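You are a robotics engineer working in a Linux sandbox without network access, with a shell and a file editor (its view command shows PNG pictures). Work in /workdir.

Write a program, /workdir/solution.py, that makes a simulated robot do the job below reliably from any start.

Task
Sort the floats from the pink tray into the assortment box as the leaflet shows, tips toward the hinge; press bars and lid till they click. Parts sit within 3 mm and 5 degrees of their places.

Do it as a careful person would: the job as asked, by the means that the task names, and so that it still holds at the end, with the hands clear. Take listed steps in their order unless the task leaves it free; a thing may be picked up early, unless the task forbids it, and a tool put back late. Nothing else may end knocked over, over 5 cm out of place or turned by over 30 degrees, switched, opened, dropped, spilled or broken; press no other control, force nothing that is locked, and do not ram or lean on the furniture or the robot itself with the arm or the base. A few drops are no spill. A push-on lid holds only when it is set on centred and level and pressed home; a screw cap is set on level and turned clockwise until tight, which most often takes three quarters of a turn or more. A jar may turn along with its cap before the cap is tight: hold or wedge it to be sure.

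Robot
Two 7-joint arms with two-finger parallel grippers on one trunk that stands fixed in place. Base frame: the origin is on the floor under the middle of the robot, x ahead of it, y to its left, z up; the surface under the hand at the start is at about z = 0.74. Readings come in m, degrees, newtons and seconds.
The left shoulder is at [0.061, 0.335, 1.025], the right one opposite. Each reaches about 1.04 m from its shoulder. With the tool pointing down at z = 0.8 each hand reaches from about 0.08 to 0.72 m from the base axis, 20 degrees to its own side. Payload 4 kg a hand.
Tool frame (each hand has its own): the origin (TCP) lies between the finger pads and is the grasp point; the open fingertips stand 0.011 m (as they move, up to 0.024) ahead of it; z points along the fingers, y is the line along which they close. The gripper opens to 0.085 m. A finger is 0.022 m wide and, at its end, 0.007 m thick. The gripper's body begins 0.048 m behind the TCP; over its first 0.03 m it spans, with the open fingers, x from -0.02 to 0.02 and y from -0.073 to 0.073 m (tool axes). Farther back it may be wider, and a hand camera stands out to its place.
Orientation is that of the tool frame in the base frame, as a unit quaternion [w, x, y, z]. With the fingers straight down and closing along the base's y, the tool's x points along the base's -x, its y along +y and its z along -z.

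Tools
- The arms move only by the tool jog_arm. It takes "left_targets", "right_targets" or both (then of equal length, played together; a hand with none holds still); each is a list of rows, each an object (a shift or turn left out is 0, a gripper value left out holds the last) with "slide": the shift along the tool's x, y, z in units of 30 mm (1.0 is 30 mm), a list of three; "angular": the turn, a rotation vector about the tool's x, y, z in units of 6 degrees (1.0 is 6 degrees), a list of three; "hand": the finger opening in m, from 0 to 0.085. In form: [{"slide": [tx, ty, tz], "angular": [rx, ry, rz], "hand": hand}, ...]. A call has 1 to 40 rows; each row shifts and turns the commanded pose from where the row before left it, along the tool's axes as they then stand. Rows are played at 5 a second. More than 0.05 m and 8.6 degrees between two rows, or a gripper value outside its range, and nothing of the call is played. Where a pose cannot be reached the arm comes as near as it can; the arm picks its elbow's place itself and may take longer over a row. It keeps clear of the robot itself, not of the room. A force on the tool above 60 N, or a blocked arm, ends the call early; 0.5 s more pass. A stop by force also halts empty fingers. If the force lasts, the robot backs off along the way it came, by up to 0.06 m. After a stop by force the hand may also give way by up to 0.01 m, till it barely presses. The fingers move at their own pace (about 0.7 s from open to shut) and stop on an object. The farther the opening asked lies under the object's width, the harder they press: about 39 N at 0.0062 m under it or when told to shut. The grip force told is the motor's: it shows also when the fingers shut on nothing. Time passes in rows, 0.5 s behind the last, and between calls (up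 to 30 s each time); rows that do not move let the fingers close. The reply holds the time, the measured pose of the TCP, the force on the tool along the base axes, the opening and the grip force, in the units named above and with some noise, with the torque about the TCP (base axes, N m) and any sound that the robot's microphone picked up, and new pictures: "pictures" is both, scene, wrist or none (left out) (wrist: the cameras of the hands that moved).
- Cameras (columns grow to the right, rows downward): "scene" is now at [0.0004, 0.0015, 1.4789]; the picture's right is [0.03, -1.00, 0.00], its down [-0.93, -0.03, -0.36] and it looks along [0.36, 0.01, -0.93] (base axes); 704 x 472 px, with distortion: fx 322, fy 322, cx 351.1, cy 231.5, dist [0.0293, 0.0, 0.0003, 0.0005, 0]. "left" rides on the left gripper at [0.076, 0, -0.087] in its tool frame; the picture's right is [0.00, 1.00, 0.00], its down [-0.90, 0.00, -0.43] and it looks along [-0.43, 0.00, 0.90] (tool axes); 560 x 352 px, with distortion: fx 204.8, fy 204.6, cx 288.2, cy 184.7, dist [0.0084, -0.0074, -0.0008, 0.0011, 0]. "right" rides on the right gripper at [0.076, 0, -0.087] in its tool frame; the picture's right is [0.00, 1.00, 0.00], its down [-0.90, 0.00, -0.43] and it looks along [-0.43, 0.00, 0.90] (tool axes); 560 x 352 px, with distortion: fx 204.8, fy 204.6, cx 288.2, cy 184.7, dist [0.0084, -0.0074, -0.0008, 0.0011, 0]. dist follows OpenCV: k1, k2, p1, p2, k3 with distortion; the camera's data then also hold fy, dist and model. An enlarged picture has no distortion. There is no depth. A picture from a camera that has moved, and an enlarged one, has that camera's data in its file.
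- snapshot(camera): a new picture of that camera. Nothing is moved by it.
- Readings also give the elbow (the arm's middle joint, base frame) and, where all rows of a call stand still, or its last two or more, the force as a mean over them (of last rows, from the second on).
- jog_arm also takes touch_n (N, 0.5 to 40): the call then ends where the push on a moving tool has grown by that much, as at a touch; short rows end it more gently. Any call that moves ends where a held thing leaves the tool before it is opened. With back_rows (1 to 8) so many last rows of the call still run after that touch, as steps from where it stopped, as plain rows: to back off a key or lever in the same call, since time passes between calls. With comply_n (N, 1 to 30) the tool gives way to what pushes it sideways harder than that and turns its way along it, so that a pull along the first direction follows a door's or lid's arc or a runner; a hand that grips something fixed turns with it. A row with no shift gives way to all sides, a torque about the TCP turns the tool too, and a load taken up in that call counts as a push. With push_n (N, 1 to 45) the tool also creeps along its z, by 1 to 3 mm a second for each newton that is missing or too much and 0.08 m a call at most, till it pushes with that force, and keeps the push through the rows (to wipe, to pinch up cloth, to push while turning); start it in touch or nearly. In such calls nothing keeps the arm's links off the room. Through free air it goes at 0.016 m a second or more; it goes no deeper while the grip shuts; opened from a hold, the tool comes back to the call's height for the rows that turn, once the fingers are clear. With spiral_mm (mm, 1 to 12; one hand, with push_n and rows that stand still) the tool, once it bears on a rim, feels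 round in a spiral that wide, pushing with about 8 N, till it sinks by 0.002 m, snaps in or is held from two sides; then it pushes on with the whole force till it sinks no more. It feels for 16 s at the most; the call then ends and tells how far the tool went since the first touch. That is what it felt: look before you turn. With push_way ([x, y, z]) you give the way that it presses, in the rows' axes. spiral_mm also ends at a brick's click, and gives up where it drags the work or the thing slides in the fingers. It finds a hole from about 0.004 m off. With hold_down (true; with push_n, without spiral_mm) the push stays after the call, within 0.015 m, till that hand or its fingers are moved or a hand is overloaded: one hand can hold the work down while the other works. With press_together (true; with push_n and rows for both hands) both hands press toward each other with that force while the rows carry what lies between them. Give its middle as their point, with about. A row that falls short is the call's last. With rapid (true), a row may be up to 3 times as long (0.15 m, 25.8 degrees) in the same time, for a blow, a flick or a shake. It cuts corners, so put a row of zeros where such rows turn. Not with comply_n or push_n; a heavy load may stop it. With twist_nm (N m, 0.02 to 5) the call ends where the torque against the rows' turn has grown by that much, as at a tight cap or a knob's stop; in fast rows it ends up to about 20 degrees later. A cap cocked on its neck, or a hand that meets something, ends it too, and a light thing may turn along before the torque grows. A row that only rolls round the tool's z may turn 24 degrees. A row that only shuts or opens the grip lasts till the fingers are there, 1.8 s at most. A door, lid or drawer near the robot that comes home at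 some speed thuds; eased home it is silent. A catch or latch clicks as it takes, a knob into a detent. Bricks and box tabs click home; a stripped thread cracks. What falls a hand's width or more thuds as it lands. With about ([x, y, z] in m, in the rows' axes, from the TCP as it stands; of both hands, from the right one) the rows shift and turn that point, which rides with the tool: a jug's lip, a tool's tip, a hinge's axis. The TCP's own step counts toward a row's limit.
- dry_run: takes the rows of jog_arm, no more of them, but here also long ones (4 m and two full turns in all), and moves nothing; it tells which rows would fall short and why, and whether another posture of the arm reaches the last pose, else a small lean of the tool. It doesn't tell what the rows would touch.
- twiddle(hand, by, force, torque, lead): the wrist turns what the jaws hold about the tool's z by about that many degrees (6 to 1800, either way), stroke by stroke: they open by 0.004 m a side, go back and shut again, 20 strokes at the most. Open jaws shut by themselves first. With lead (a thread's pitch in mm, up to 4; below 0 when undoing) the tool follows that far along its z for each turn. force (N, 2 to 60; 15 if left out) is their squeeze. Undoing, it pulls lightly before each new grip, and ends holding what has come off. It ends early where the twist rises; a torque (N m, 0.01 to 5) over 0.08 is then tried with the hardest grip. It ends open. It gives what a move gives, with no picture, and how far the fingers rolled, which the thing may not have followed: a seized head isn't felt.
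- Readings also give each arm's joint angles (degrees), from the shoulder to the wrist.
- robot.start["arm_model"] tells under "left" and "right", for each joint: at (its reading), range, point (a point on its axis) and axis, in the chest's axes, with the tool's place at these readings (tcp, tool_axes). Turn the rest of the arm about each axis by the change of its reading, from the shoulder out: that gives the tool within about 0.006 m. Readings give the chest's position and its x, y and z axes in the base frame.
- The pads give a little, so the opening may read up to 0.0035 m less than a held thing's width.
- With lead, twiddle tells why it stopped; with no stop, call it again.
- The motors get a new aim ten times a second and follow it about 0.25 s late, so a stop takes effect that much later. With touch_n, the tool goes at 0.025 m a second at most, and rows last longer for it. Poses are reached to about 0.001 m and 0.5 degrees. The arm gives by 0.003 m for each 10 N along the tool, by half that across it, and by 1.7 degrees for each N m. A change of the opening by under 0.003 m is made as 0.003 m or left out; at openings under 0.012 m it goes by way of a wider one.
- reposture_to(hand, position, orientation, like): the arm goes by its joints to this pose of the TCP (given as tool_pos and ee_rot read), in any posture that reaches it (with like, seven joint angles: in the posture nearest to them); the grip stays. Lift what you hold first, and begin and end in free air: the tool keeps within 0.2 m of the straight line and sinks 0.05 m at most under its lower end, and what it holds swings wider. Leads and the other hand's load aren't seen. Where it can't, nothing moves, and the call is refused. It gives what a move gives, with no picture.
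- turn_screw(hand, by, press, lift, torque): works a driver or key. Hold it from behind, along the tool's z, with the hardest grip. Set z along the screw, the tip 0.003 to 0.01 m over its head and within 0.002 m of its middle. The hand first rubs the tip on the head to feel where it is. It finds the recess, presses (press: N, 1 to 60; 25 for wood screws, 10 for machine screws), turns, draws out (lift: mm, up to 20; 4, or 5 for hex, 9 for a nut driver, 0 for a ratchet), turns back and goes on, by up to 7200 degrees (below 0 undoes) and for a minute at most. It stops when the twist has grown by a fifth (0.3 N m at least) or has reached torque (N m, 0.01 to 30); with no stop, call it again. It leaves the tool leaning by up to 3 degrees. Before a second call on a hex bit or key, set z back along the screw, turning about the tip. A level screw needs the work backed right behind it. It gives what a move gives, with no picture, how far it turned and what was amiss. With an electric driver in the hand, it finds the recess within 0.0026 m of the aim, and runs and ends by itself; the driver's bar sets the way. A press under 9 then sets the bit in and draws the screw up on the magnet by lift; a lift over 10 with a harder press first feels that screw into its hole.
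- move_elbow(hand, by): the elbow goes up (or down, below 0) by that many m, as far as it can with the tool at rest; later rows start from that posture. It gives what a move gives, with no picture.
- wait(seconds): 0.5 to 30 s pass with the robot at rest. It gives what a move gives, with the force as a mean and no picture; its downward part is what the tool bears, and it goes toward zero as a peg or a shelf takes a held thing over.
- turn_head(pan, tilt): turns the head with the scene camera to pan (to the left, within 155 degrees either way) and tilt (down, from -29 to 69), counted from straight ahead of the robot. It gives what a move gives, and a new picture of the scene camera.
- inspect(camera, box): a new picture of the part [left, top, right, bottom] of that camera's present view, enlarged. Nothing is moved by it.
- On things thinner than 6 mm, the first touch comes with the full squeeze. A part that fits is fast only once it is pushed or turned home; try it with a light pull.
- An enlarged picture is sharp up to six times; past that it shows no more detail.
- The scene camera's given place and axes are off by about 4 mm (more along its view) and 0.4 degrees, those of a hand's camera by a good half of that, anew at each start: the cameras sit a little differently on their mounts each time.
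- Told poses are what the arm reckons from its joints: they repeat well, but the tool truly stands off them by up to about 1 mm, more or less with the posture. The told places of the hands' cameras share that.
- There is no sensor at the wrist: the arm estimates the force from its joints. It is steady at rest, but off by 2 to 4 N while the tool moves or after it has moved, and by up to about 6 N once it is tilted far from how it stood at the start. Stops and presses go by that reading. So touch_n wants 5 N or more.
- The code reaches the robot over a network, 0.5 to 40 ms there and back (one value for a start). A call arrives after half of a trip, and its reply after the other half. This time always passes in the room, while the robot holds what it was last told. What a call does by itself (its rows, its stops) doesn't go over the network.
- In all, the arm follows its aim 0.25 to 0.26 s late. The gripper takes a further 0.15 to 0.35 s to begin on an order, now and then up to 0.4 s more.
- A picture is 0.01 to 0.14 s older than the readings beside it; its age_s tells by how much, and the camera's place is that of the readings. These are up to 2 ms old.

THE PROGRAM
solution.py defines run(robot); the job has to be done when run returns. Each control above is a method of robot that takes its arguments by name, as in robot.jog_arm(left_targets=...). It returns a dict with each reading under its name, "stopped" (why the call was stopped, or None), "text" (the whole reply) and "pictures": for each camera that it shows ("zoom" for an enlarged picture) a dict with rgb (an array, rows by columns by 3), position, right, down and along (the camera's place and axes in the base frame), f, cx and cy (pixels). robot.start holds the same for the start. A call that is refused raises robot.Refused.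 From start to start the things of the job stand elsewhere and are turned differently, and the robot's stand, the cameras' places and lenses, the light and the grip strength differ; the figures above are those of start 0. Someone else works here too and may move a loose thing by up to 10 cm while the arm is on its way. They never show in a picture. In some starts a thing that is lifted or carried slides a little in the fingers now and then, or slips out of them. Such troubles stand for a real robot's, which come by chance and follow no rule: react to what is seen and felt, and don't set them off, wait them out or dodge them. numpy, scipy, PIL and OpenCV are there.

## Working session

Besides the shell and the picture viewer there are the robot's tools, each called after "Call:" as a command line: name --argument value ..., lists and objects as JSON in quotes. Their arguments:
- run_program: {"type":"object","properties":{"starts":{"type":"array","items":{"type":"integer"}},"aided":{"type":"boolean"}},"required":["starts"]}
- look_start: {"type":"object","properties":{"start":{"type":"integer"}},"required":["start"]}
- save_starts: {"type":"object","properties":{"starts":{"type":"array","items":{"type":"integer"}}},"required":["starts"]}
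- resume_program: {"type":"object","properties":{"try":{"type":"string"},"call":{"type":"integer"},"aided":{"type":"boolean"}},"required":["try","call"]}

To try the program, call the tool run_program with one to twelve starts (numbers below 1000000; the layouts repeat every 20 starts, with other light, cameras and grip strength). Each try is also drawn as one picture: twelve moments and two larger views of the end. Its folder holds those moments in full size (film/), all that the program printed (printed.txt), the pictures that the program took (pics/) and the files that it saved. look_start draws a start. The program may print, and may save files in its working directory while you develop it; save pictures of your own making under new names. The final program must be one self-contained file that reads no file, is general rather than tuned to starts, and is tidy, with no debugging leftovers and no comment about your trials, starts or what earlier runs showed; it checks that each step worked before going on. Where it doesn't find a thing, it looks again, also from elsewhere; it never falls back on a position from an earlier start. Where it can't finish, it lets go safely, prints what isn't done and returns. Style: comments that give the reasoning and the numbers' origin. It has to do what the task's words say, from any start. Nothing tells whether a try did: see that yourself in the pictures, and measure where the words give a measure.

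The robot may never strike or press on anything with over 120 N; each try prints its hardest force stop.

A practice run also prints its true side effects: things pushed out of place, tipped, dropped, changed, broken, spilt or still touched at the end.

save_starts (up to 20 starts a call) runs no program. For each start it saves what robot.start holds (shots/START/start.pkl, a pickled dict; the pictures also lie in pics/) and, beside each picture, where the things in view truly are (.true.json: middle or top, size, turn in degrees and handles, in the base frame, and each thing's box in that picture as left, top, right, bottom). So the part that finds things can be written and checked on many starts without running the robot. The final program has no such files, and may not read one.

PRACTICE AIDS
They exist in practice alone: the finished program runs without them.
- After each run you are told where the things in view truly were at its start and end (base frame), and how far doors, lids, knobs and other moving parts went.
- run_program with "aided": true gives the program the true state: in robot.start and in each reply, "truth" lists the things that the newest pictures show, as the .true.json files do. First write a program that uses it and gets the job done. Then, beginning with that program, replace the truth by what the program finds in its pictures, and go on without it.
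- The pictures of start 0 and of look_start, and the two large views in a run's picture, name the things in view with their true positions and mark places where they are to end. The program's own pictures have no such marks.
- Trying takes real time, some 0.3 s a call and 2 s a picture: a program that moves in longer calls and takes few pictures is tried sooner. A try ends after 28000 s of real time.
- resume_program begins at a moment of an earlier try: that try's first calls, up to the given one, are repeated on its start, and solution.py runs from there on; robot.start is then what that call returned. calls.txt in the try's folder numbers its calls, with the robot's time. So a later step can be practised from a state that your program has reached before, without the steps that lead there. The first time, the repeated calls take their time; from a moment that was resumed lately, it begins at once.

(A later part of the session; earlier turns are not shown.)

View /workdir/pics/a.png

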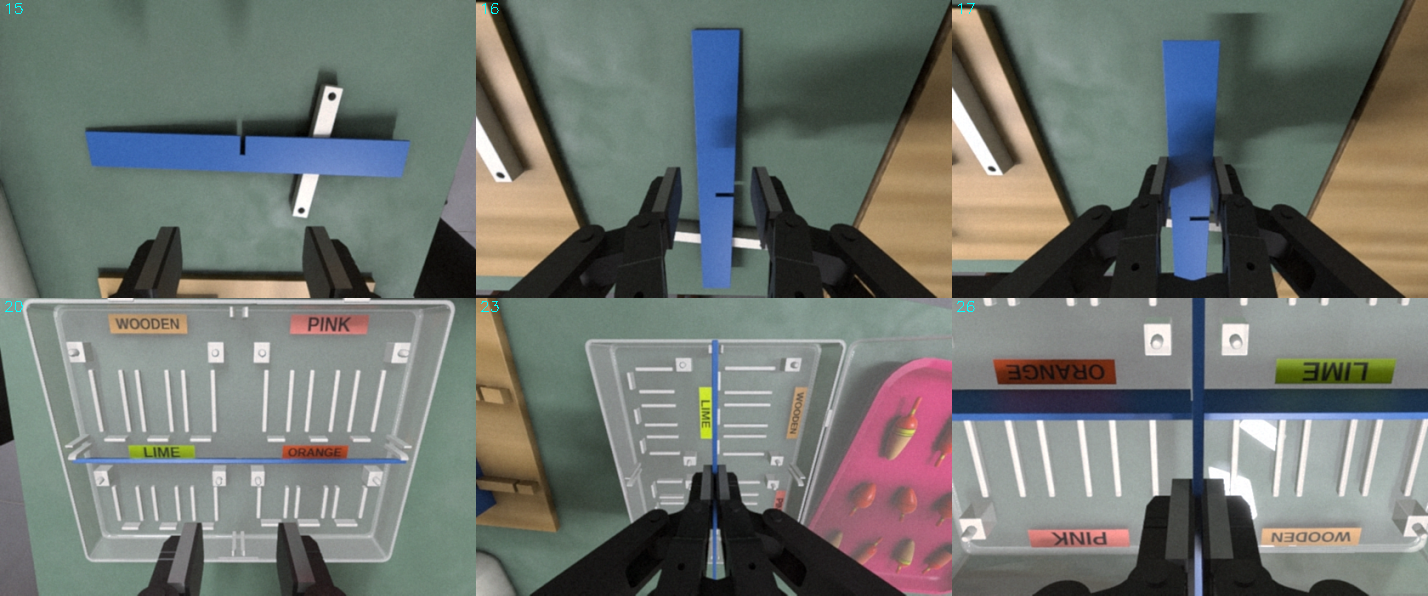

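```bash
cd /workdir && cat mk.sh && wc -l src/*.py && cat src/60_job.py
```

```text
#!/bin/bash
# mk.sh [extra files]: build solution.py from src plus extras
cd /workdir; cat src/*.py > dev/lib.py; cat src/*.py "$@" > solution.py; python3 -m py_compile solution.py
   97 src/10_geometry.py
   62 src/20_view.py
  135 src/30_fit.py
   85 src/35_colour.py
  258 src/40_parts.py
   94 src/45_box.py
  253 src/50_arm.py
  239 src/55_grasp.py
  658 src/60_job.py
 1881 total


# ---------------------------------------------------------------- getting about and looking

class Worker:
    """Both arms and the head: moves that keep clear of the bench, and the looks that fill it in."""

    def __init__(self, robot):
        self.robot, self.bench = robot, Bench()
        self.arms = self.left, self.right = Arm(robot, "left"), Arm(robot, "right")
        self.arm = self.right  # the one at work; the other is parked
        self.skew = np.zeros(3)  # from where the scene camera shows things to where the hands find them
        self.gains = np.ones(3)  # the scene camera's white balance

    def other(self, arm):
        return self.right if arm is self.left else self.left

    def arm_for(self, part, point):
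        """Floats are the left arm's and blocks the right one's, unless they lie beyond the box."""
        divide = self.bench.box.p[1] + (-0.13 if part in FLOATS else 0.13)
        return self.left if point[1] > divide else self.right

    def travel(self, arm, goal, opening=None):
        """Draws back along the fingers, crosses at the lowest clear height and goes in along the fingers."""
        arm.straighten()
        width = max(arm.width, opening or 0)
        load = corners(0.011, width / 2, [0.024])
        if arm.part:
            load = np.r_[load, arm.held(corners(*arm.part.half[:2], (-arm.part.half[2], arm.part.half[2])))]
        points = self.bench.obstacles()
        points = np.r_[points, points[points[:, 2] > TABLE + 0.09] + 0.02 * Z]  # lid and tub are crossed at speed
        lowest = TABLE + 0.05 + load[:, 2].max() if self.bench.box else TABLE + 0.25
        end = None
        for height in np.linspace(lowest, TABLE + 0.25, 10):
            start, above = arm.raised(arm.aim, height), arm.raised(goal, height)
            end = above if end is None or arm.reaches(above) else end
            spin = arm.spin_to(start, end)
            near = points[points[:, 2] > height - 0.08]
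            if all(min(clearance(pose, width, near, load)) > 8 * MM for pose in arm.line(start, end, 0.015, spin)):
                break
        # Only the planned way is known to be clear, so an arm that falls short must not take a short cut.
        if norm(start.p - arm.aim.p) > 2 * MM:
            arm.follow(arm.line(arm.aim, start, 0.03))
            arm.settle(start, 6 * MM)
        # The doubled row keeps the lagging arm from cutting the corner.
        arm.follow(arm.line(arm.aim, end, spin=spin) + [end] + arm.line(end, goal, 0.025), opening)
        if norm(arm.pose.p - goal.p) > 0.02:
            arm.settle(end, 6 * MM)
        arm.settle(goal)
        if opening is not None and abs(arm.width - opening) > 1.5 * MM:
            arm.grip(opening)

    def park(self, arm):
        if norm(arm.pose.p - arm.parking.p) > 0.01:
            self.travel(arm, arm.parking)

    def go(self, arm, goal, opening=None):
        self.park(self.other(arm))
        self.arm = arm
        self.travel(arm, goal, opening)

    def peer(self, arm, target, half, height):
        """A view of the patch round target, by the hand from about that height; target's x is the camera's side."""
        points = self.bench.obstacles()
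        for rise, lean, turn in product((0, 0.05, 0.1), (0, -20, 20), (0, 180, 90, -90)):
            # The picture ends 15 degrees ahead of the camera, and the fingers begin 29 degrees behind it.
            front, rear = np.tan(np.radians([15, 29])) * (height + rise - MOUNT.p[2]) - half[turn % 180 > 0]
            ahead = max(-front, rear) - MOUNT.p[0]
            pose = level(target.p, target.yaw + turn).turned(lean * Y) @ Pose((ahead, 0, height + rise), DOWN)
            sight = np.linspace((pose @ MOUNT).p, target.p, 30)[:-5, None]
            hidden = any(norm(tall - sight).min() < 0.02 for tall in self.bench.tall) and not rise
            if not hidden and min(clearance(pose, arm.width, points)) > 0.012 and arm.reaches(pose):
                self.go(arm, pose)
                return arm.look(target(corners(*half)))
        raise Trouble(f"no hand can look at {target.p.round(2)}")

    def calibrate(self, arm):
        """Measures the camera's mount at the parking place, turning the hand till the background suits."""
        results = []
        for turn in (0, 40, 80, 120):
            self.travel(arm, arm.parking.turned(-arm.sign * turn * Z), WIDE)
            results.append(arm.calibrate())
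            if results[-1][0] > 0.95:
                break
        share, mount = max(results, key=lambda result: result[0])
        if share > 0.75:
            arm.mount = mount

    def overviews(self):
        """Views of the whole table, each with the patch it shows: three by the head, then by the hands."""
        for arm in self.arms:
            self.park(arm)
        scene, views = View(self.robot.turn_head(pan=0, tilt=60)["pictures"]["scene"]), []
        for y in (0.04, 0.38, -0.3):
            centre, half = np.array([0.49, y, TABLE]), (0.3, 0.29)
            window = scene.window(centre + corners(*half), scene.pose)
            view = View(self.robot.inspect(camera="scene", box=window)["pictures"]["zoom"], self.gains)
            view.pose = view.pose.moved(self.skew)
            views.append((view, centre, half))
        self.bench.board = find_board(*views[-1]) or self.bench.board
        yield views
        for y, x in product((0.04, 0.26, 0.48, -0.18, -0.4), (0.38, 0.6)):
            centre, half = np.array([x, y, TABLE]), (0.19, 0.19)
            yield [(self.peer(self.left if y > 0 else self.right, Pose(centre), half, 0.3), centre, half)]

    def find_box(self):
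        """Finds the box, and with it the tray, the board, the tub and the loose dividers and bars."""
        bench = self.bench
        for views in self.overviews():
            boxes = [fit_box(patch[0], rough) for patch in views for rough in spot_box(*patch)]
            if boxes and best(boxes).score > 1.5:
                break
        else:
            raise Trouble("the box is nowhere to be seen")
        rough = best(boxes).pose
        bench.note_box(rough)
        if len(views) > 1 and views[0][0].shows(rough(FLOOR_GRID)).all():
            self.gains *= views[0][0].balance(rough(FLOOR_GRID), FLOOR_TINT)
        self.view_box(self.right, search=False)
        shift = bench.box.p - rough.p
        self.skew = self.skew + shift
        for view, centre, half in views:
            view.pose = view.pose.moved(shift)
            bench.tray = find_tray(view, centre, half) or bench.tray
            bench.note(find_blocks(view, centre, half), centre, 0)
        bench.board = find_board(*views[-1])
        # The tub stands behind the parts on the right; the box and the floor are pale too, so they are left out.
        bench.tall = find_tall(views[-1][0], bench.box.at_height(TABLE).p + (0.25, -0.36, 0), (0.2, 0.2))

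    def view_box(self, arm, x=0, search=True):
        """Measures the box from over its front half at x, where neither fingers nor dividers hide anything."""
        bench = self.bench
        for height in (0.13, 0.25):
            self.go(arm, bench.box @ level((x, 0.05, height + 0.1 * (arm.part in (LONG, SHORT))), -90) @ Pose(R=DOWN))
            view = arm.look(bench.box(corners(height, 0.75 * height)))
            found = fit_box(view, bench.box)
            if found.score < 1.5:
                roughs = spot_box(view, bench.box.at_height(TABLE).p, (0.25, 0.25))
                found = best([found] + [fit_box(view, rough) for rough in roughs])
            # One label confirms that it stands where it stood; a new place takes two.
            if found.score > (0.7 if norm(found.pose.p - bench.box.p) < 8 * MM else 1.5):
                bench.note_box(found.pose)
                arm.gains *= view.balance(bench.box(FLOOR_GRID), FLOOR_TINT)
                return view
        if not search:
            raise Trouble("the box is not where it seemed to be")
        self.find_box()
        return self.view_box(arm, x, search=False)

    def view_tray(self):
        """Measures the tray from its side away from the box, looking under the lid; returns the floats seen."""
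        bench, overviews = self.bench, self.overviews()
        for _ in range(14):
            if bench.tray:
                centre, half = bench.tray.at_height(TABLE).p, (0.17, 0.17)
                view = self.peer(self.left, level(centre, 90), half, 0.27)
                bench.tray = find_tray(view, centre, (0.3, 0.3))
                if bench.tray and norm((bench.tray.p - centre)[:2]) < 0.025:
                    return bench.note(find_floats(view, centre, half), centre, 0.16)
            else:
                bench.tray = next(filter(None, (find_tray(*patch) for patch in next(overviews, []))), None)
        raise Trouble("the tray is nowhere to be seen")


# ---------------------------------------------------------------- the job

# Offsets in the box's frame that are tried in turn where a part catches; the notches have 1 mm of play.
OFFSETS = [rot(turn * Z) @ (-size * MM * Y)
           for size, first in ((0.7, 0), (1, 45), (1.4, 0)) for turn in range(first, 360, 90)]


class Job(Worker):
    """The leaflet's steps, each with its check and another attempt if that fails."""

    def __init__(self, robot):
        super().__init__(robot)
        self.tries = Counter()
        self.tray_home, self.lid_swung = None, False

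    def work(self):
        for arm in self.arms:
            self.persist(self.calibrate, arm)
        self.persist(self.find_box)
        self.persist(self.view_box, self.left)  # for its camera's white balance
        while self.bench.lid_open:
            while self.bench.todo:
                self.persist(self.install, self.bench.todo[0])
            self.persist(self.close_lid)
        self.persist(self.return_tray)

    def persist(self, step, *arguments):
        """Repeats a step until it works; each step has so many attempts over the whole job."""
        while self.tries[step, arguments] < 15:
            self.tries[step, arguments] += 1
            try:
                return step(*arguments)
            except (Trouble, self.robot.Refused, ValueError) as trouble:  # the last from a degenerate fit
                print(f"Trying again: {trouble}.")
        raise Trouble("a step keeps failing")

    def retire(self, arm):
        if arm.part:
            self.put_back(arm)
        self.park(arm)

    def finish(self):
        """Puts back whatever is still held, clears the hands and tells what isn't done."""
        for arm in (self.arm, self.other(self.arm)):
            try:
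                self.persist(self.retire, arm)
            except Trouble as trouble:
                print(f"The {arm.side} hand could not be cleared: {trouble}.")
        left = [place.part.name for place in self.bench.todo] + ["lid"] * self.bench.lid_open
        print("Not done: " + ", ".join(left) if left else "The box is filled and shut.")

    # ---- the tray

    def clear_tray(self):
        """Draws the tray out from under or beside the open lid until the hand has room over every float.

        Returns whether it had to.
        """
        bench = self.bench
        for draws in range(3):
            floats = [thing for thing in self.view_tray() if within(bench.tray, TRAY_HALF, thing.pose.p)]
            self.tray_home = self.tray_home or bench.tray
            away = bench.tray.R[:, 1] * np.sign(bench.tray.R[:, 1] @ (bench.tray.p - bench.box.p))
            hands, lid = [thing.pose @ grasps(thing.part)[0].tool for thing in floats], bench.box(LID_POINTS)
            # Beyond 0.17 m from its first place the tray would overhang the table's edge.
            room, shift = 0.15 - (bench.tray.p - self.tray_home.p) @ away, 0
            while shift < room and any(min(clearance(hand.moved(shift * away), 0.03, lid)) < 0 for hand in hands):
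                shift += 0.01
            if shift == 0:
                break
            self.draw_tray((shift + 0.02) * away)
        return draws > 0

    def draw_tray(self, shift):
        """Draws the tray sideways with the spread fingers just inside its leading wall."""
        bench, opening = self.bench, 0.075
        ahead = level(bench.tray.p, heading(shift)).at_height(TRAY_FLOOR + 3 * MM)
        points = bench.obstacles()
        spots = [pointing_at(ahead @ level((0.107, y, 0), turn), opening)
                 for y in (0, 0.012, -0.012, 0.024, -0.024) for turn in (0, 180)]
        tool = max(spots, key=lambda spot: min(4 * MM, *clearance(spot, opening, points)))
        self.go(self.left, tool.backed(HOVER), opening)
        self.left.feel(tool, 3 * MM)
        if self.left.pose.p[2] < tool.p[2] + 4 * MM:
            self.left.feel(self.left.aim.moved(shift), 2 * MM, 15)  # slowly, or the floats would roll
            bench.tray = bench.tray.moved((self.left.pose.p - tool.p) * (1, 1, 0))
        self.left.move(self.left.aim.moved(0.05 * Z - 4 * MM * unit(shift)), 0.01)

    def return_tray(self):
        """Draws the tray back to its first place, or as near as it goes without touching the box."""
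        bench = self.bench
        if norm(bench.tray.p - self.tray_home.p) < 0.015:
            return
        for _ in range(3):
            self.view_tray()
            axis = bench.tray.R[:, 1]
            shift = axis * ((self.tray_home.p - bench.tray.p) @ axis)
            rim = bench.box(wall(corners(*BOX_HALF), [0]))
            while norm(shift) > 0.01 and any(within(bench.tray.moved(shift), TRAY_HALF + 0.012, p) for p in rim):
                shift -= 4 * MM * unit(shift)
            if norm(shift) < 0.015:
                return
            self.draw_tray(shift)
        raise Trouble("the tray is not back in its place")

    # ---- fetching a part

    def searches(self, part):
        """Ever wider looks for a part; after each the bench knows more."""
        bench = self.bench
        yield
        if part in FLOATS:
            self.clear_tray()
            yield
        for views in self.overviews():
            for view, centre, half in views:
                bench.note((find_floats if part in FLOATS else find_blocks)(view, centre, half), centre, 0)
            yield

    def locate(self, place):
        """A loose part for this place as seen from near by: the arm over it, the sighting and the view."""
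        bench, part, doubts = self.bench, place.part, self.bench.doubted

        def effort(thing):
            """Strays in the box come first, since they are in the way; then the easiest to take."""
            if within(bench.box, BOX_HALF, thing.pose.p):
                return doubts(thing), 0, norm(thing.pose.p - bench.box(place.pose.p))
< truncated lines 306-392 >
...   arm.follow(arm.line(arm.aim, arm.aim.moved(shift), 4 * MM), **pressing)
            arm.rebase()
        arm.move(arm.aim.backed(HOVER), 8 * MM)

    def put_back(self, arm):
        """Lays the held part down in the open, where it can be taken well."""
        spot = self.bench.plan_rest(arm)
        tool = spot @ arm.taken.inv()
        self.go(arm, tool.moved(HOVER * Z))
        self.feel_down(arm, tool)
        self.bench.loose.append(Thing(arm.part, spot, 1))
        arm.let_go()

    def hand_over(self, giver):
        """Rights a fallen part: the hands lean toward each other, and the other one takes it by its top."""
        bench, taker, fallen = self.bench, self.other(giver), giver.part
        part = next(block for block in (LONG, SHORT, BAR) if block.fallen is fallen)
        self.measure_load(giver)
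        held = giver.held.turned(-90 * X)
        grasp = max(grasps(part)[:2], key=lambda grasp: norm((held @ grasp.tool).p))
        # The part's top faces the taker's side, 45 degrees up, and the giver's fingers are square to it.
        top, fingers = unit(Z + taker.sign * Y), -unit(Z + giver.sign * Y)
        points = bench.obstacles()
        for z, y, x in product((0.11, 0.17, 0.24), (-0.2, -0.1, 0), (0.05, 0, 0.1)):
            meeting = Pose((bench.box.p[0] + x, y, TABLE + z), np.c_[np.cross(fingers, top), fingers, top])
            give, take = meeting @ held.inv(), meeting @ grasp.tool
            if (giver.reaches(give, give.backed(0.05)) and taker.reaches(take, take.backed(0.05))
                    and min(clearance(give, 0.04, points, held(part.surface)) + clearance(take, 0.04, points)) > 0.015):
                break
        self.go(giver, give)
        self.travel(taker, take.backed(0.05), grasp.opening + 8 * MM)
        self.arm = taker
        taker.feel(take, 4 * MM)
        taker.take(part, meeting)
        giver.let_go()
        self.go(taker, level(bench.box(0.13 * Z), taker.pose.yaw) @ Pose(R=DOWN))
        return taker

    def measure_load(self, arm):
        """Measures how the part sits in the fingers, as it may have slid or swung between the pads."""
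        part = arm.part
        view = arm.look((arm.pose @ arm.held)(corners(part.half[0] + 0.015, 0.02, (-part.half[2], part.half[2]))))
        arm.held = view.tool.inv() @ part.fit_held(view, view.tool @ arm.held).pose

    # ---- setting it in place

    def install(self, place):
        bench, part, arm = self.bench, place.part, self.left if self.left.part else self.right
        if not arm.part and self.tries[self.install, (place,)] > 1:
            self.check_box(place, strays=True)
            if bench.todo[:1] != [place]:
                return
        if not arm.part:
            arm, thing, grasp = self.pick(place)
            if cradle := bench.cradle_of(thing):
                self.set_straight(arm, cradle)
                return self.check_box(cradle)
            if bench.slotted(thing, place):
                arm.let_go()
                return self.seat_divider(arm, place)
            arm.move(arm.aim.backed(HOVER) if part in FLOATS else arm.aim.moved(HOVER * Z), 8 * MM)
            if not grasp.firm:
                return self.put_back(arm)
            if thing.part is part and not within(bench.box, BOX_HALF + 0.02, thing.pose.p):
                bench.vacated.append(thing)
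        if arm.part is not part:
            arm = self.hand_over(arm)
        self.insert(arm, place)
        if part in (LONG, SHORT):
            return self.seat_divider(arm, place)
        if part is BAR:
            self.snap_bar(arm, place)
        self.check_box(place)

    def set_straight(self, arm, place):
        """Shifts a float within its cradle, without lifting it, as a bar may lie over it."""
        self.measure_load(arm)
        goal = self.bench.box @ self.bench.plan_seat(arm, place) @ arm.held.inv()
        arm.feel(goal.at_height(arm.pose.p[2] + 0.3 * MM), MM, 10)
        arm.trim(goal)
        arm.let_go()

    def insert(self, arm, place):
        """Lowers the held part into its place and lets go once it is felt to be all the way down."""
        bench, seat = self.bench, self.bench.plan_seat(arm, place)
        # The part hovers with its underside 15 mm over the rim, and is aimed finely just over its guides.
        above = RIM + 0.015 - (seat.p[2] - place.part.half[2])
        for last in (False, True):
            self.go(arm, (bench.box @ seat @ arm.held.inv()).moved(above * Z))
            # Box and load are measured from this one spot, so that the errors of arm and camera cancel.
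            # Little of the labels shows from here, which serves only if the box is about where it was.
            found = fit_box(arm.look(bench.box(LABELS[:, None] + corners(0.035, 0.015)).reshape(-1, 3)), bench.box)
            if found.score > 0.3 and norm(found.pose(LABELS) - bench.box(LABELS)).max() < 3.5 * MM:
                bench.box = found.pose
                break
            if not last:
                self.view_box(arm)
        if bench.shaken:
            self.put_back(arm)
            raise Trouble("the box has been moved")
        self.measure_load(arm)
        goal = bench.box @ seat @ arm.held.inv()
        arm.move(goal.moved(above * Z), 5 * MM)
        if place.part in (LONG, SHORT):
            goal = self.dip_in(arm, goal)
        elif not arm.feel(goal.moved(0.012 * Z), 4 * MM):
            arm.trim(goal)
        if not self.feel_down(arm, goal):
            # Catching may have swung it in the fingers, so it is taken afresh.
            arm.move(arm.aim.at_height(goal.p[2] + above + 0.02), 8 * MM)
            self.put_back(arm)
            raise Trouble(f"the {place.part.name} does not go down into its place")
        arm.let_go()

    def dip_in(self, arm, goal):
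        """Starts a divider into its slots end by end, as it has only 1 mm of play between the walls.

        The first end goes under the rim well short of its wall and then nudges the light box along, which
        leaves all the play to the other end. Returns the goal, moved along with the box.
        """
        bench, side = self.bench, np.sign(arm.held.inv().p[0])  # the end nearer to the fingers goes first
        corner, rear = goal @ arm.held @ Pose(arm.part.half * (side, 0, -1)), bench.box.R[:, 1]
        # The first end's shift and its height over the rim, and how much higher the other end is.
        for along, over, rise in np.array([(-4, 5, 10), (-4, -5, 10), (2, -5, 10), (3, -5, 5), (3, -5, 0)]) * MM:
            stage = Pose((side * along, 0, RIM + over), rot(side * np.degrees(rise / (2 * arm.part.half[0])) * Y))
            arm.follow(arm.line(arm.aim, corner @ stage @ corner.inv() @ goal, 1.5 * MM))
        # The rear cradles' end stops stand flush with the long divider's slots, so it keeps to the front.
        shift = side * 2.5 * MM * corner.R[:, 0] - 1.5 * MM * (arm.part is LONG) * rear
        bench.box, goal = bench.box.moved(shift), goal.moved(shift)
        arm.follow([goal.at_height(arm.aim.p[2])] * 2)
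        arm.trim(goal)
        if arm.feel(goal.moved(4 * MM * Z), 1.5 * MM):
            # Rubbed to and fro under a light push, it drops off the end stops, or in where the notches meet.
            arm.follow([arm.aim.moved(2 * MM * np.sin(phase) * rear - MM * Z) for phase in np.arange(17) * np.pi / 8])
        return goal

    def feel_down(self, arm, goal):
        """Where the part catches, tries a little to each side, and goes on from where it got deeper."""
        aim, lowest = goal, np.inf
        while True:
            touched = arm.feel(aim.moved(-0.5 * MM * Z), 1.5 * MM)
            height = arm.pose.p[2] - goal.p[2]
            # Fingertips on a cradle's ribs stop it up to 3 mm high; a bar on its pins' tops stands 7 mm high.
            if height < 4.5 * MM or not touched:
                return True
            if height < lowest - 3 * MM:
                lowest, centre, offsets = height, aim, list(OFFSETS)
            if not offsets:
                return False
            aim = centre.moved(self.bench.box.R @ offsets.pop(0))
            lifted = aim.moved((height + 2.5 * MM) * Z)
            arm.follow([arm.aim.moved(2.5 * MM * Z), lifted, lifted])
            arm.trim(lifted)

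    def press(self, arm, spot, highest, forces):
        """Presses on spot with shut fingertips, harder and harder until something clicks.

        Returns whether it did, and how far above spot the fingertips ended. What is met higher than
        highest is not in its place, and is not pressed.
        """
        tool = pointing_at(spot)
        self.go(arm, tool.backed(highest + 0.015), 0)
        arm.heard = ""
        # The force is only estimated and may jump in free air, so an early touch has to be felt twice.
        if any(arm.feel(tool.backed(-5 * MM)) and arm.pose.p[2] - tool.p[2] < highest for _ in range(2)):
            for force in forces:
                if not arm.clicked:
                    arm.jog([{}] * 6, push_n=force)
        height = arm.pose.p[2] - tool.p[2]
        arm.move(arm.aim.moved(0.03 * Z), 6 * MM)
        return arm.clicked, height

    def top_of(self, arm, place):
        """The middle of a placed part's top, turned as the hand now is."""
        return level(self.bench.box(place.pose(place.part.half * Z)), arm.pose.yaw)

    def seat_divider(self, arm, place):
        _, height = self.press(arm, self.top_of(arm, place), 0.012, [12])
        if abs(height) > 2.5 * MM:
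            raise Trouble(f"the {place.part.name} is not down in its slots")
        self.bench.done.append(place)

    def snap_bar(self, arm, place):
        early = arm.clicked
        clicked, height = self.press(arm, self.top_of(arm, place), 3.5 * MM, (15, 28, 38, 45))
        if not (early or clicked) and not -2.5 * MM < height < 0.5 * MM:
            self.bench.loose.append(Thing(BAR, self.bench.box @ place.pose, 1))
            raise Trouble("the keeper bar has not snapped onto its pins")
        self.bench.done.append(place)

    def check_box(self, newest, strays=False):
        """Checks the newest part's side of the box, and after a mishap the other side too."""
        side = 1 if newest.pose.p[0] > 0 else -1
        self.check_side(side, newest, strays)
        if self.bench.shaken or strays:
            self.bench.shaken = False
            self.check_side(-side, newest, strays)

    def check_side(self, side, newest, strays):
        """Looks whether the floats on one side lie in their places, and if need be for strays.

        The view is from over that side, since a float's slope would else pass for a turn.
        """
        bench = self.bench
        view = self.view_box(self.arm, side * SECTIONS[1, 0])
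        for place in [place for place in CRADLES if place in bench.done + [newest] and place.pose.p[0] * side > 0]:
            seat = bench.box @ place.pose
            found = place.part.fit([view], seat, (2, 1.5, 0, 0, 0, 4))
            error = seat.inv() @ found.pose
            # It may yet roll to either side of its cradle, and a tilted float veers like a cone as it does.
            rolls = np.array([-0.8 * MM, 0.8 * MM, error.p[1]]) - error.p[1]
            yaw = np.abs(error.yaw + bench.creep_ahead(place.part) + place.part.tilt * rolls / place.part.radius).max()
            # The task allows 3 mm and 5 degrees, of which the picture takes half a degree; 2 mm back, its butt
            # lies on the end stop. A margin is kept, unless setting it straight does not help.
            leeway = max(0.8 if place in bench.done else 0.7, self.tries[self.install, (place,)] / 6)
            off = max(norm(error.p) / (3 * MM), -error.p[0] / (2 * MM), (yaw + 0.5) / 5)
            good = bool(found.score > 0.45 and off < leeway)
            bench.done = [other for other in bench.done if other is not place] + [place] * good
            strays = strays or not (good or self.arm.part is place.part)
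        if strays:
            centre = bench.box.at_height(TABLE).p
            bench.note(find_floats(view, centre, (0.13, 0.13)) + find_blocks(view, centre, (0.15, 0.15)), centre, 0)

    # ---- the lid

    def lid_way(self, x, turn, first_lean):
        """Tool poses and openings that swing the lid's free edge down between the parted fingers.

        The hinge has no friction: the rear finger lifts the lid, the gap is narrow where it tips over,
        and the front finger lowers it. The lifting pad rises faster than the edge, as its friction would
        else jam the lid and drag the box. The hand leans forward at the end, to keep the rear finger off it.
        """
        poses, openings = [], []
        for angle in np.arange(LID_OPEN, 7, -2.5):
            opening, shift, depth, lean = (np.interp(angle, (10, 50, 75, 100, 125, 135), values) for values in (
                (50, 40, 26, 26, 44, 50), (20, 15, 8, -8, -17, -20), (14, 14, 16, 16, 23, 27),
                (20, 15, first_lean, first_lean, first_lean, first_lean)))
            edge = Pose(lid_pose(angle)((x, -LID_LENGTH, 3 * MM)), rot(lean * X))
            poses.append(pointing_at(self.bench.box @ edge @ level((0, shift * MM, -depth * MM), turn), opening * MM))
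            openings.append(opening * MM)
        return poses, openings

    def close_lid(self):
        bench = self.bench
        ways = []
        for lean, arm, x, turn in product((0, 6, 12, 20), (self.arm, self.other(self.arm)), (0.05, -0.05), (0, 180)):
            poses, _ = self.lid_way(x, turn, lean)
            if arm.reaches(poses[0].backed(0.07), *poses[::10]):
                ways.append((lean, arm, x, turn))
        if not ways:
            raise Trouble("the lid's edge is out of reach")
        lean, arm, x, turn = ways[(self.tries[self.close_lid, ()] - 1) % len(ways)]
        self.view_box(arm)
        if bench.shaken and not self.lid_swung:
            self.check_box(PLACES[-1])
            if bench.todo:
                return
        poses, openings = self.lid_way(x, turn, lean)
        astride = poses[0].moved(8 * MM * bench.box.R[:, 1])
        self.go(arm, astride.backed(0.045), openings[0])
        if arm.feel(astride, 3 * MM):
            raise Trouble("the fingers did not go round the lid's edge")
        self.lid_swung = True
        arm.follow(poses, openings)
        arm.move(arm.aim.moved(-0.012 * bench.box.R[:, 1]), MM)
        arm.move(arm.aim.backed(0.03), 0.01)
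        # The latch is in the middle of the front wall; the shut lid's top is 38 mm over the floor.
        clicked, height = self.press(arm, bench.box @ level((0, -0.076, 0.038), turn), 0.016, (12, 22, 32, 45))
        if not clicked and not -3 * MM < height < MM:
            raise Trouble("the lid has not clicked shut")
        bench.lid_open = False


def run(robot):
    job = Job(robot)
    try:
        job.work()
    except Trouble as trouble:
        print(f"Giving up: {trouble}.")
    finally:
        job.finish()
```

```bash
cd /workdir && cat src/40_parts.py
```

```text
# ---------------------------------------------------------------- the parts
# Sizes are measured on the parts. Each frame sits in the part's middle, x along it, z up.
# A part's holds are (place along it in mm, turn of the hand about z), best first; its bite is how far
# the fingertips reach below its top; its squeeze is the opening asked for to hold it.

Thing = namedtuple("Thing", "part pose score")
PLAY = 0.2, 0.3, 0.1, 0.5, 1  # a held part's spread for fitting, apart from the slide along its length


def best(things):
    return max(things, key=lambda thing: thing.score)


def spine(part, pose):
    return pose(np.linspace(-1, 1, 41)[:, None] * part.half * X)


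def overlap(thing, spines, reach):
    """The share of the thing's length that lies within reach of any of the spines, seen from above."""
    gaps = spine(thing.part, thing.pose)[:, None] - np.reshape(spines, (-1, 3))
    return np.mean(norm(gaps[..., :2]).min(1, initial=1) < reach)


class Block:
    """A cuboid part. One that stands the right way up has a twin, fallen, for when it lies on its side."""

    tilt = creep = drop = 0
    turns, sure = (0, 180), 0.5

    def __init__(self, name, size, bite, holds, upright=True):
        self.name, self.half, self.bite = name, np.array(size) / 2 * MM, bite * MM
        self.holds = [(sign * along, turn) for along in holds for sign, turn in ((1, 0), (-1, 180))]
        self.surface = wall(corners(*self.half[:2]), (0, self.half[2]))
        # A strip lying flat offers only its thin edges: it is pinched lightly, and from as far down as can be.
        self.flat = size[2] < 5
        self.squeeze = self.flat * (size[1] - 3.5) * MM
        # A fallen part is taken well off its middle, which leaves room for the other hand.
        spots = [sign * along for along in (38, 56, 74) if along < size[0] / 2 for sign in (1, -1)]
        self.fallen = upright and type(self)(name, (size[0], size[2], size[1]), 8, spots, False)

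    def silhouette(self, eye):
        """The outer outline seen from eye, without the edges that point at it."""
        edges, axes, half = [], np.eye(3), self.half
        for (a, b, c), i, j in product(((0, 1, 2), (1, 0, 2), (2, 0, 1)), (-1, 1), (-1, 1)):
            middle = i * half[b] * axes[b] + j * half[c] * axes[c]
            if (i * eye[b] > half[b]) != (j * eye[c] > half[c]) and abs(unit(eye - middle)[a]) < 0.9:
                edges.append(segment(middle - half[a] * axes[a], middle + half[a] * axes[a], i * axes[b] + j * axes[c]))
        return joined(edges)

    def outlines(self, measure, whole, eye, reach):
        """Sides and ends of its whole outline, or just of its top: a shaded face can't be told from a shadow."""
        edges = self.silhouette(eye) if whole else rectangle(self.half[2] * Z, *self.half[:2])
        lengthwise = np.abs(edges.along[:, 0]) > 0.5
        return [(edges[lengthwise], measure), (edges[~lengthwise], measure)]

    def fit(self, views, guess, spread):
        reaches = [reach for reach in (12, 6, 3, 1.5, 0.8) if reach <= 2 * max(spread[:3])]
        leans = abs(guess.R[2, 1]) > 0.2 and not self.flat  # which its narrow top alone would not bear out
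        fits = [fit_outline(views, guess, partial(self.outlines, measure, whole), spread, reaches)
                for measure, whole in self.styles if whole or not leans]
        return best(Thing(self, pose, self.rate(*shares)) for pose, shares in fits)


class Divider(Block):
    """A blue strip, notched in the middle to cross the other one."""

    styles = (blueness, True), (bright_blueness, False)

    def rate(self, sides, ends):
        return (3 * sides + ends) / 4

    def fit_held(self, view, expected):
        return self.fit([view], expected, (6, *PLAY))

    def find(self, view, centre, half):
        """Looks for blue streaks about as long as this divider; one that lies high looks longer."""
        plan = Plan(view, centre + 0.015 * Z, half, MM)
        mask = cv2.dilate(np.uint8(plan.maps["blue"] > 0.5), plan.disc(7 * MM))  # bridges the notch
        for rough, length in plan.streaks(mask, 0.036):
            if 0.93 < length / (2 * self.half[0]) < (1.4 if self is LONG else 1.27):
                yield best(self.attitudes(view, rough))

    def attitudes(self, view, rough):
        """Fits standing, lying and leaning, at heights from the table to the box's rim along the line of sight."""
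        ray = MM * (view.pose.p - rough.p) / (view.pose.p - rough.p)[2]
        for rise in (4, 18, 32):
            yield self.fit([view], rough.moved(rise * ray), (6, 6, 3, 0.1, 0.7, 3))
        for rise in (-8, 14):
            yield self.fallen.fit([view], rough.moved(rise * ray), (6, 6, 6, 4, 2, 3))
        # Leaning is rare and can mimic the others, so it has to fit clearly better.
        for rise, roll in product((0, 14), (-35, 35)):
            thing = self.fit([view], rough.moved(rise * ray).turned(roll * X), (6, 6, 6, 4, 2, 3))
            yield thing._replace(score=0.85 * thing.score)

    def top_left(self, views, pose):
        """A fallen divider's pose, turned so that its top lies toward +y; only the long one is notched there.

        The 4 mm notch shows as a narrow dip in the blue, which the edge of a shadow does not give.
        """
        strip = np.array([[(x, y, 0) for x in range(-20, 21)] for y in range(4, 11)]) * MM

        def dip(way):
            return sum(black_tophat(bright_blueness(view.sample(way(strip))).mean(0), 9)[4:-4].max() for view in views)

        return (max if self is LONG.fallen else min)((pose, pose.turned(180 * Z)), key=dip)


class Bar(Block):
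    """A white keeper bar with a 5.5 mm hole right through it near each end."""

    styles = (brightness, True), (sameness, True), (brightness, False)
    sure = 0.65
    holes = np.array([(-44, 0, 6), (44, 0, 6)]) * MM

    def outlines(self, measure, whole, eye, reach):
        rims = [(hole(centre, 2.75 * MM), brightness) for centre in self.holes if self.fallen and reach < 2]
        return super().outlines(measure, whole, eye, reach) + rims

    def rate(self, sides, ends, *holes):
        """Other white strips have such sides, but no such ends. It counts as fallen if few holes' edges show."""
        return np.sqrt(sides * (ends + 2 * np.mean(holes or 0.5)) / 3)

    def fit_held(self, view, expected):
        """Over the white posts only its holes tell how far it has slid, and they need a close guess."""
        return best(self.fit([view], expected @ Pose(slide * MM * X), (1.5, *PLAY)) for slide in range(-10, 11, 2))

    def find(self, view, centre, half):
        """Looks for bright things wider than the box's thin rims and narrower than tub or leaflet."""
        plan = Plan(view, centre + 0.012 * Z, half, 1.5 * MM)
        grey = cv2.morphologyEx(plan.rgb.min(-1), cv2.MORPH_OPEN, plan.disc(7 * MM))
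        ground = cv2.morphologyEx(grey, cv2.MORPH_OPEN, plan.disc(45 * MM))
        plan.maps["bar"] = ramp(grey - ground, 20, 60) * plan.maps["white"]
        pattern = [(x * MM, y * MM, "bar", weight) for y, weight in ((0, 1), (-3, 1), (3, 1), (-15, -0.7), (15, -0.7))
                   for x in (0, -12, 12, -24, 24, -36, 36, -42, 42, -47, 47)]
        pattern += [(s * x * MM, y * MM, "bar", -0.7) for x in (52, 56, 60, 66) for s in (-1, 1) for y in (-3, 0, 3)]
        for rough in plan.match(pattern, np.arange(0, 180, 3), 0.65, 0.02):
            bar = self.fit([view], rough, (6, 4, 4, 3, 4, 4))
            yield best([bar, self.fallen.fit([view], bar.pose, (1, 1, 1, 1, 1, 1))])


class Float:
    """A kind of float: a turned body with coloured bands; its x points to the tip."""

    turns, sure, flat = (0,), 0.58, False

    def __init__(self, name, profile, bands, belly, tilt, creep=0, drop=0):
        s, r = np.array(profile, float).T
        self.name, self.belly, self.tilt, self.creep, self.drop = name, belly * MM, tilt, creep, drop * MM
        self.radius, self.half = r.max() * MM, np.array([s[-1], r.max(), r.max()]) * MM
        # Held by the belly, a little below its widest line, with the pads set back from posts and bars.
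        # 3 mm of squeeze give about 20 N.
        self.holds = [(belly - back, turn) for back in (1.5, 5, 8) for turn in (180, 0)]
        self.bite, self.squeeze = self.radius + (self.drop or 3.5 * MM), 2 * self.radius - 3 * MM
        run = np.r_[0, np.cumsum(np.hypot(np.diff(s), np.diff(r)))]
        s, r = (np.interp(np.arange(0.4, run[-1], 0.9), run, a) for a in (s, r))
        self.s, self.r = s * MM, r * MM
        self.normal = unit(np.c_[-np.gradient(r), np.gradient(s)])
        self.colour = np.array([next(c for end, c in bands if v < end) for v in s])
        self.surface = np.concatenate([(np.outer(self.s, X) + np.outer(self.r, rot(angle * X) @ Y))[::4]
                                       for angle in range(0, 181, 45)])

    def skin(self, eye):
        """Points on the side that faces eye and just beyond its outline, with their colours and signs."""
        sight = unit(eye)
        facing = unit(sight * (0, 1, 1))
        cosine = -self.normal[:, 0] * sight[0] / (self.normal[:, 1] * (facing @ sight))
        limb, points, names, signs = np.arccos(np.clip(cosine, -1, 1)), [], [], []
        for share, lift, sign in ((0.3, 0, 1), (1, -0.6 * MM, 1), (1, 0.7 * MM, -1), (1, 1.8 * MM, -0.5)):
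            keep = np.abs(cosine) < 1 if share == 1 else cosine < 0.7
            for angle in (share * limb[:, None], -share * limb[:, None]):
                radial = np.cos(angle) * facing + np.sin(angle) * np.cross(X, facing)
                s, r = (np.c_[self.s, self.r] + lift * self.normal).T
                points.append((s[:, None] * X + r[:, None] * radial)[keep])
                names.append(self.colour[keep])
                signs.append(np.full(keep.sum(), sign))
        return np.concatenate(points), np.concatenate(names), np.concatenate(signs)

    def likeness(self, view, poses):
        """For each pose, how well the colours fit inside the outline and end at it: 1 at best."""
        points, names, signs = self.skin(poses[0].inv()(view.pose.p))
        maps = colours(view.sample(np.array([pose(points) for pose in poses])))
        # White and black also occur round a float, in the box and in shadows, so they count inside only.
        signs = np.where(np.isin(names, ("white", "black")), np.maximum(signs, 0), signs)
        # Sunlight bleaches its back; up to a third of it may be excused for that.
        inside = (signs > 0).sum()
        excused = np.minimum(maps["glare"] @ ((signs > 0) & (names != "white")), inside / 3)
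        return sum(maps[name] @ (signs * (names == name)) for name in set(names)) / (inside - excused)

    def fit(self, views, guess, spread):
        """Climbs from guess to the best likeness; spread as in fit_outline, but rolling changes nothing."""
        spread, random = np.multiply(spread, (1, 1, 1, 0, 1, 1)), np.random.default_rng(0)
        mean, scatter = np.zeros(6), np.eye(6)
        for _ in range(9):
            trials = np.r_[[mean], random.multivariate_normal(mean, scatter, 70)]
            poses = [nudged(guess, trial * spread) for trial in trials]
            scores = np.mean([self.likeness(view, poses) for view in views], 0)
            elite = trials[np.argsort(scores - 0.004 * (trials ** 2).sum(1))[-12:]]
            scatter = 0.7 * (elite - mean).T @ (elite - mean) / len(elite) + 0.15 * scatter
            mean = elite.mean(0)
        return Thing(self, nudged(guess, mean * spread), scores.max())

    def fit_held(self, view, expected):
        return self.fit([view], expected, (3, *PLAY))

    def lying(self, place, floor):
        """Its pose at rest on a floor of that height: on the belly, the tip a little raised."""
        belly = level(place(self.belly * X), place.yaw).at_height(floor + self.radius)
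        return belly.turned(-self.tilt * Y) @ Pose(-self.belly * X)

    def spot(self, plan):
        order = sorted(range(1, len(self.s) - 1, 3), key=lambda k: abs(self.s[k] - self.belly - 6 * MM))
        pattern = [(self.s[k], side * (share * self.r[k] + out), self.colour[k], weight)
                   for share, out, weight in ((0.55, 0, 1), (1.2, 2.5 * MM, -0.5)) for k in order for side in (-1, 1)
                   if weight > 0 or self.colour[k] in ("red", "yellow")]
        return plan.match(pattern, np.arange(0, 360, 6), 0.42, 0.012, 12)


# Profile as (place, radius) and bands as (end, colour) in mm; then the belly's place and the tilt at rest.
# The orange float rests on one point, so each snap of a bar or the lid rocks it round by creep degrees.
# It is also so fat that the fingers clear its neighbours only if it is let go drop mm above the floor.
FLOATS = [
    Float("wooden float", [(-32.6, 0), (-31.5, 2.3), (-29, 3.7), (-22.5, 5.1), (-2.5, 7.3), (2.5, 7.6), (6.5, 7.3),
                           (10, 6), (13, 4.2), (15.3, 1.6), (31.6, 1.6), (32.6, 0)],
          [(-1, "tan"), (5.8, "yellow"), (17.5, "red"), (22.3, "yellow"), (99, "red")], 2.5, 4),
    Float("pink float", [(-32, 0), (-31, 2.3), (-27, 4.3), (-22, 5.6), (-18.5, 6.2), (7, 6.2), (11, 5.4), (14, 3.8),
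                         (15.8, 1.6), (31, 1.6), (32, 0)],
          [(-18.7, "black"), (18.2, "red"), (22.2, "yellow"), (99, "red")], -4, 0),
    Float("lime float", [(-25.6, 0), (-24.5, 2.2), (-20, 4.6), (-15, 6), (-10, 6.6), (-5, 6.7), (0, 6.2), (5, 4.9),
                         (8.5, 3), (10, 1.6), (24.6, 1.5), (25.6, 0)],
          [(-15, "white"), (10, "yellow"), (12.7, "white"), (18.7, "yellow"), (99, "red")], -6, 4),
    Float("orange float", [(-23.2, 0), (-22, 1.8), (-16, 5), (-11, 7), (-6, 8.2), (-2.5, 8.5), (2, 7.8), (6, 5.6),
                           (9, 1.6), (22.2, 1.6), (23.2, 0)],
          [(11.2, "red"), (14.5, "yellow"), (99, "red")], -2.5, 7, creep=0.4, drop=2.5),
]
# A divider is held beside its notch, with one end just beyond the camera, where it shows as a single edge.
# A bar is held no deeper than lets the fingertips pass over the floats.
LONG = Divider("long divider", (229, 3, 27), 12, (30, 60))
SHORT = Divider("short divider", (169, 3, 27), 12, (-16, 44))
BAR = Bar("keeper bar", (100, 12, 12), 6.7, (0, -15, 15, -30, 30))


def find_floats(view, centre, half):
    """The floats round centre. Of two fits that share much of their length only the better one counts."""
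    plan, found = Plan(view, centre + 0.01 * Z, half, MM), []
    for colour in ("red", "yellow", "tan"):
        plan.maps[colour] = np.maximum(plan.maps[colour], 0.6 * plan.maps["glare"])
    fits = [kind.fit([view], kind.lying(place, centre[2] + 3 * MM), (2, 1.5, 0, 0, 0, 4))
            for kind in FLOATS for place in kind.spot(plan)]
    for thing in sorted(fits, key=lambda fit: -fit.score):
        if all(overlap(thing, spine(other.part, other.pose), 5 * MM) < 0.35 for other in found):
            found.append(thing)
    return found


def find_blocks(view, centre, half):
    return [thing for part in (LONG, SHORT, BAR) for thing in part.find(view, centre, half)]
```

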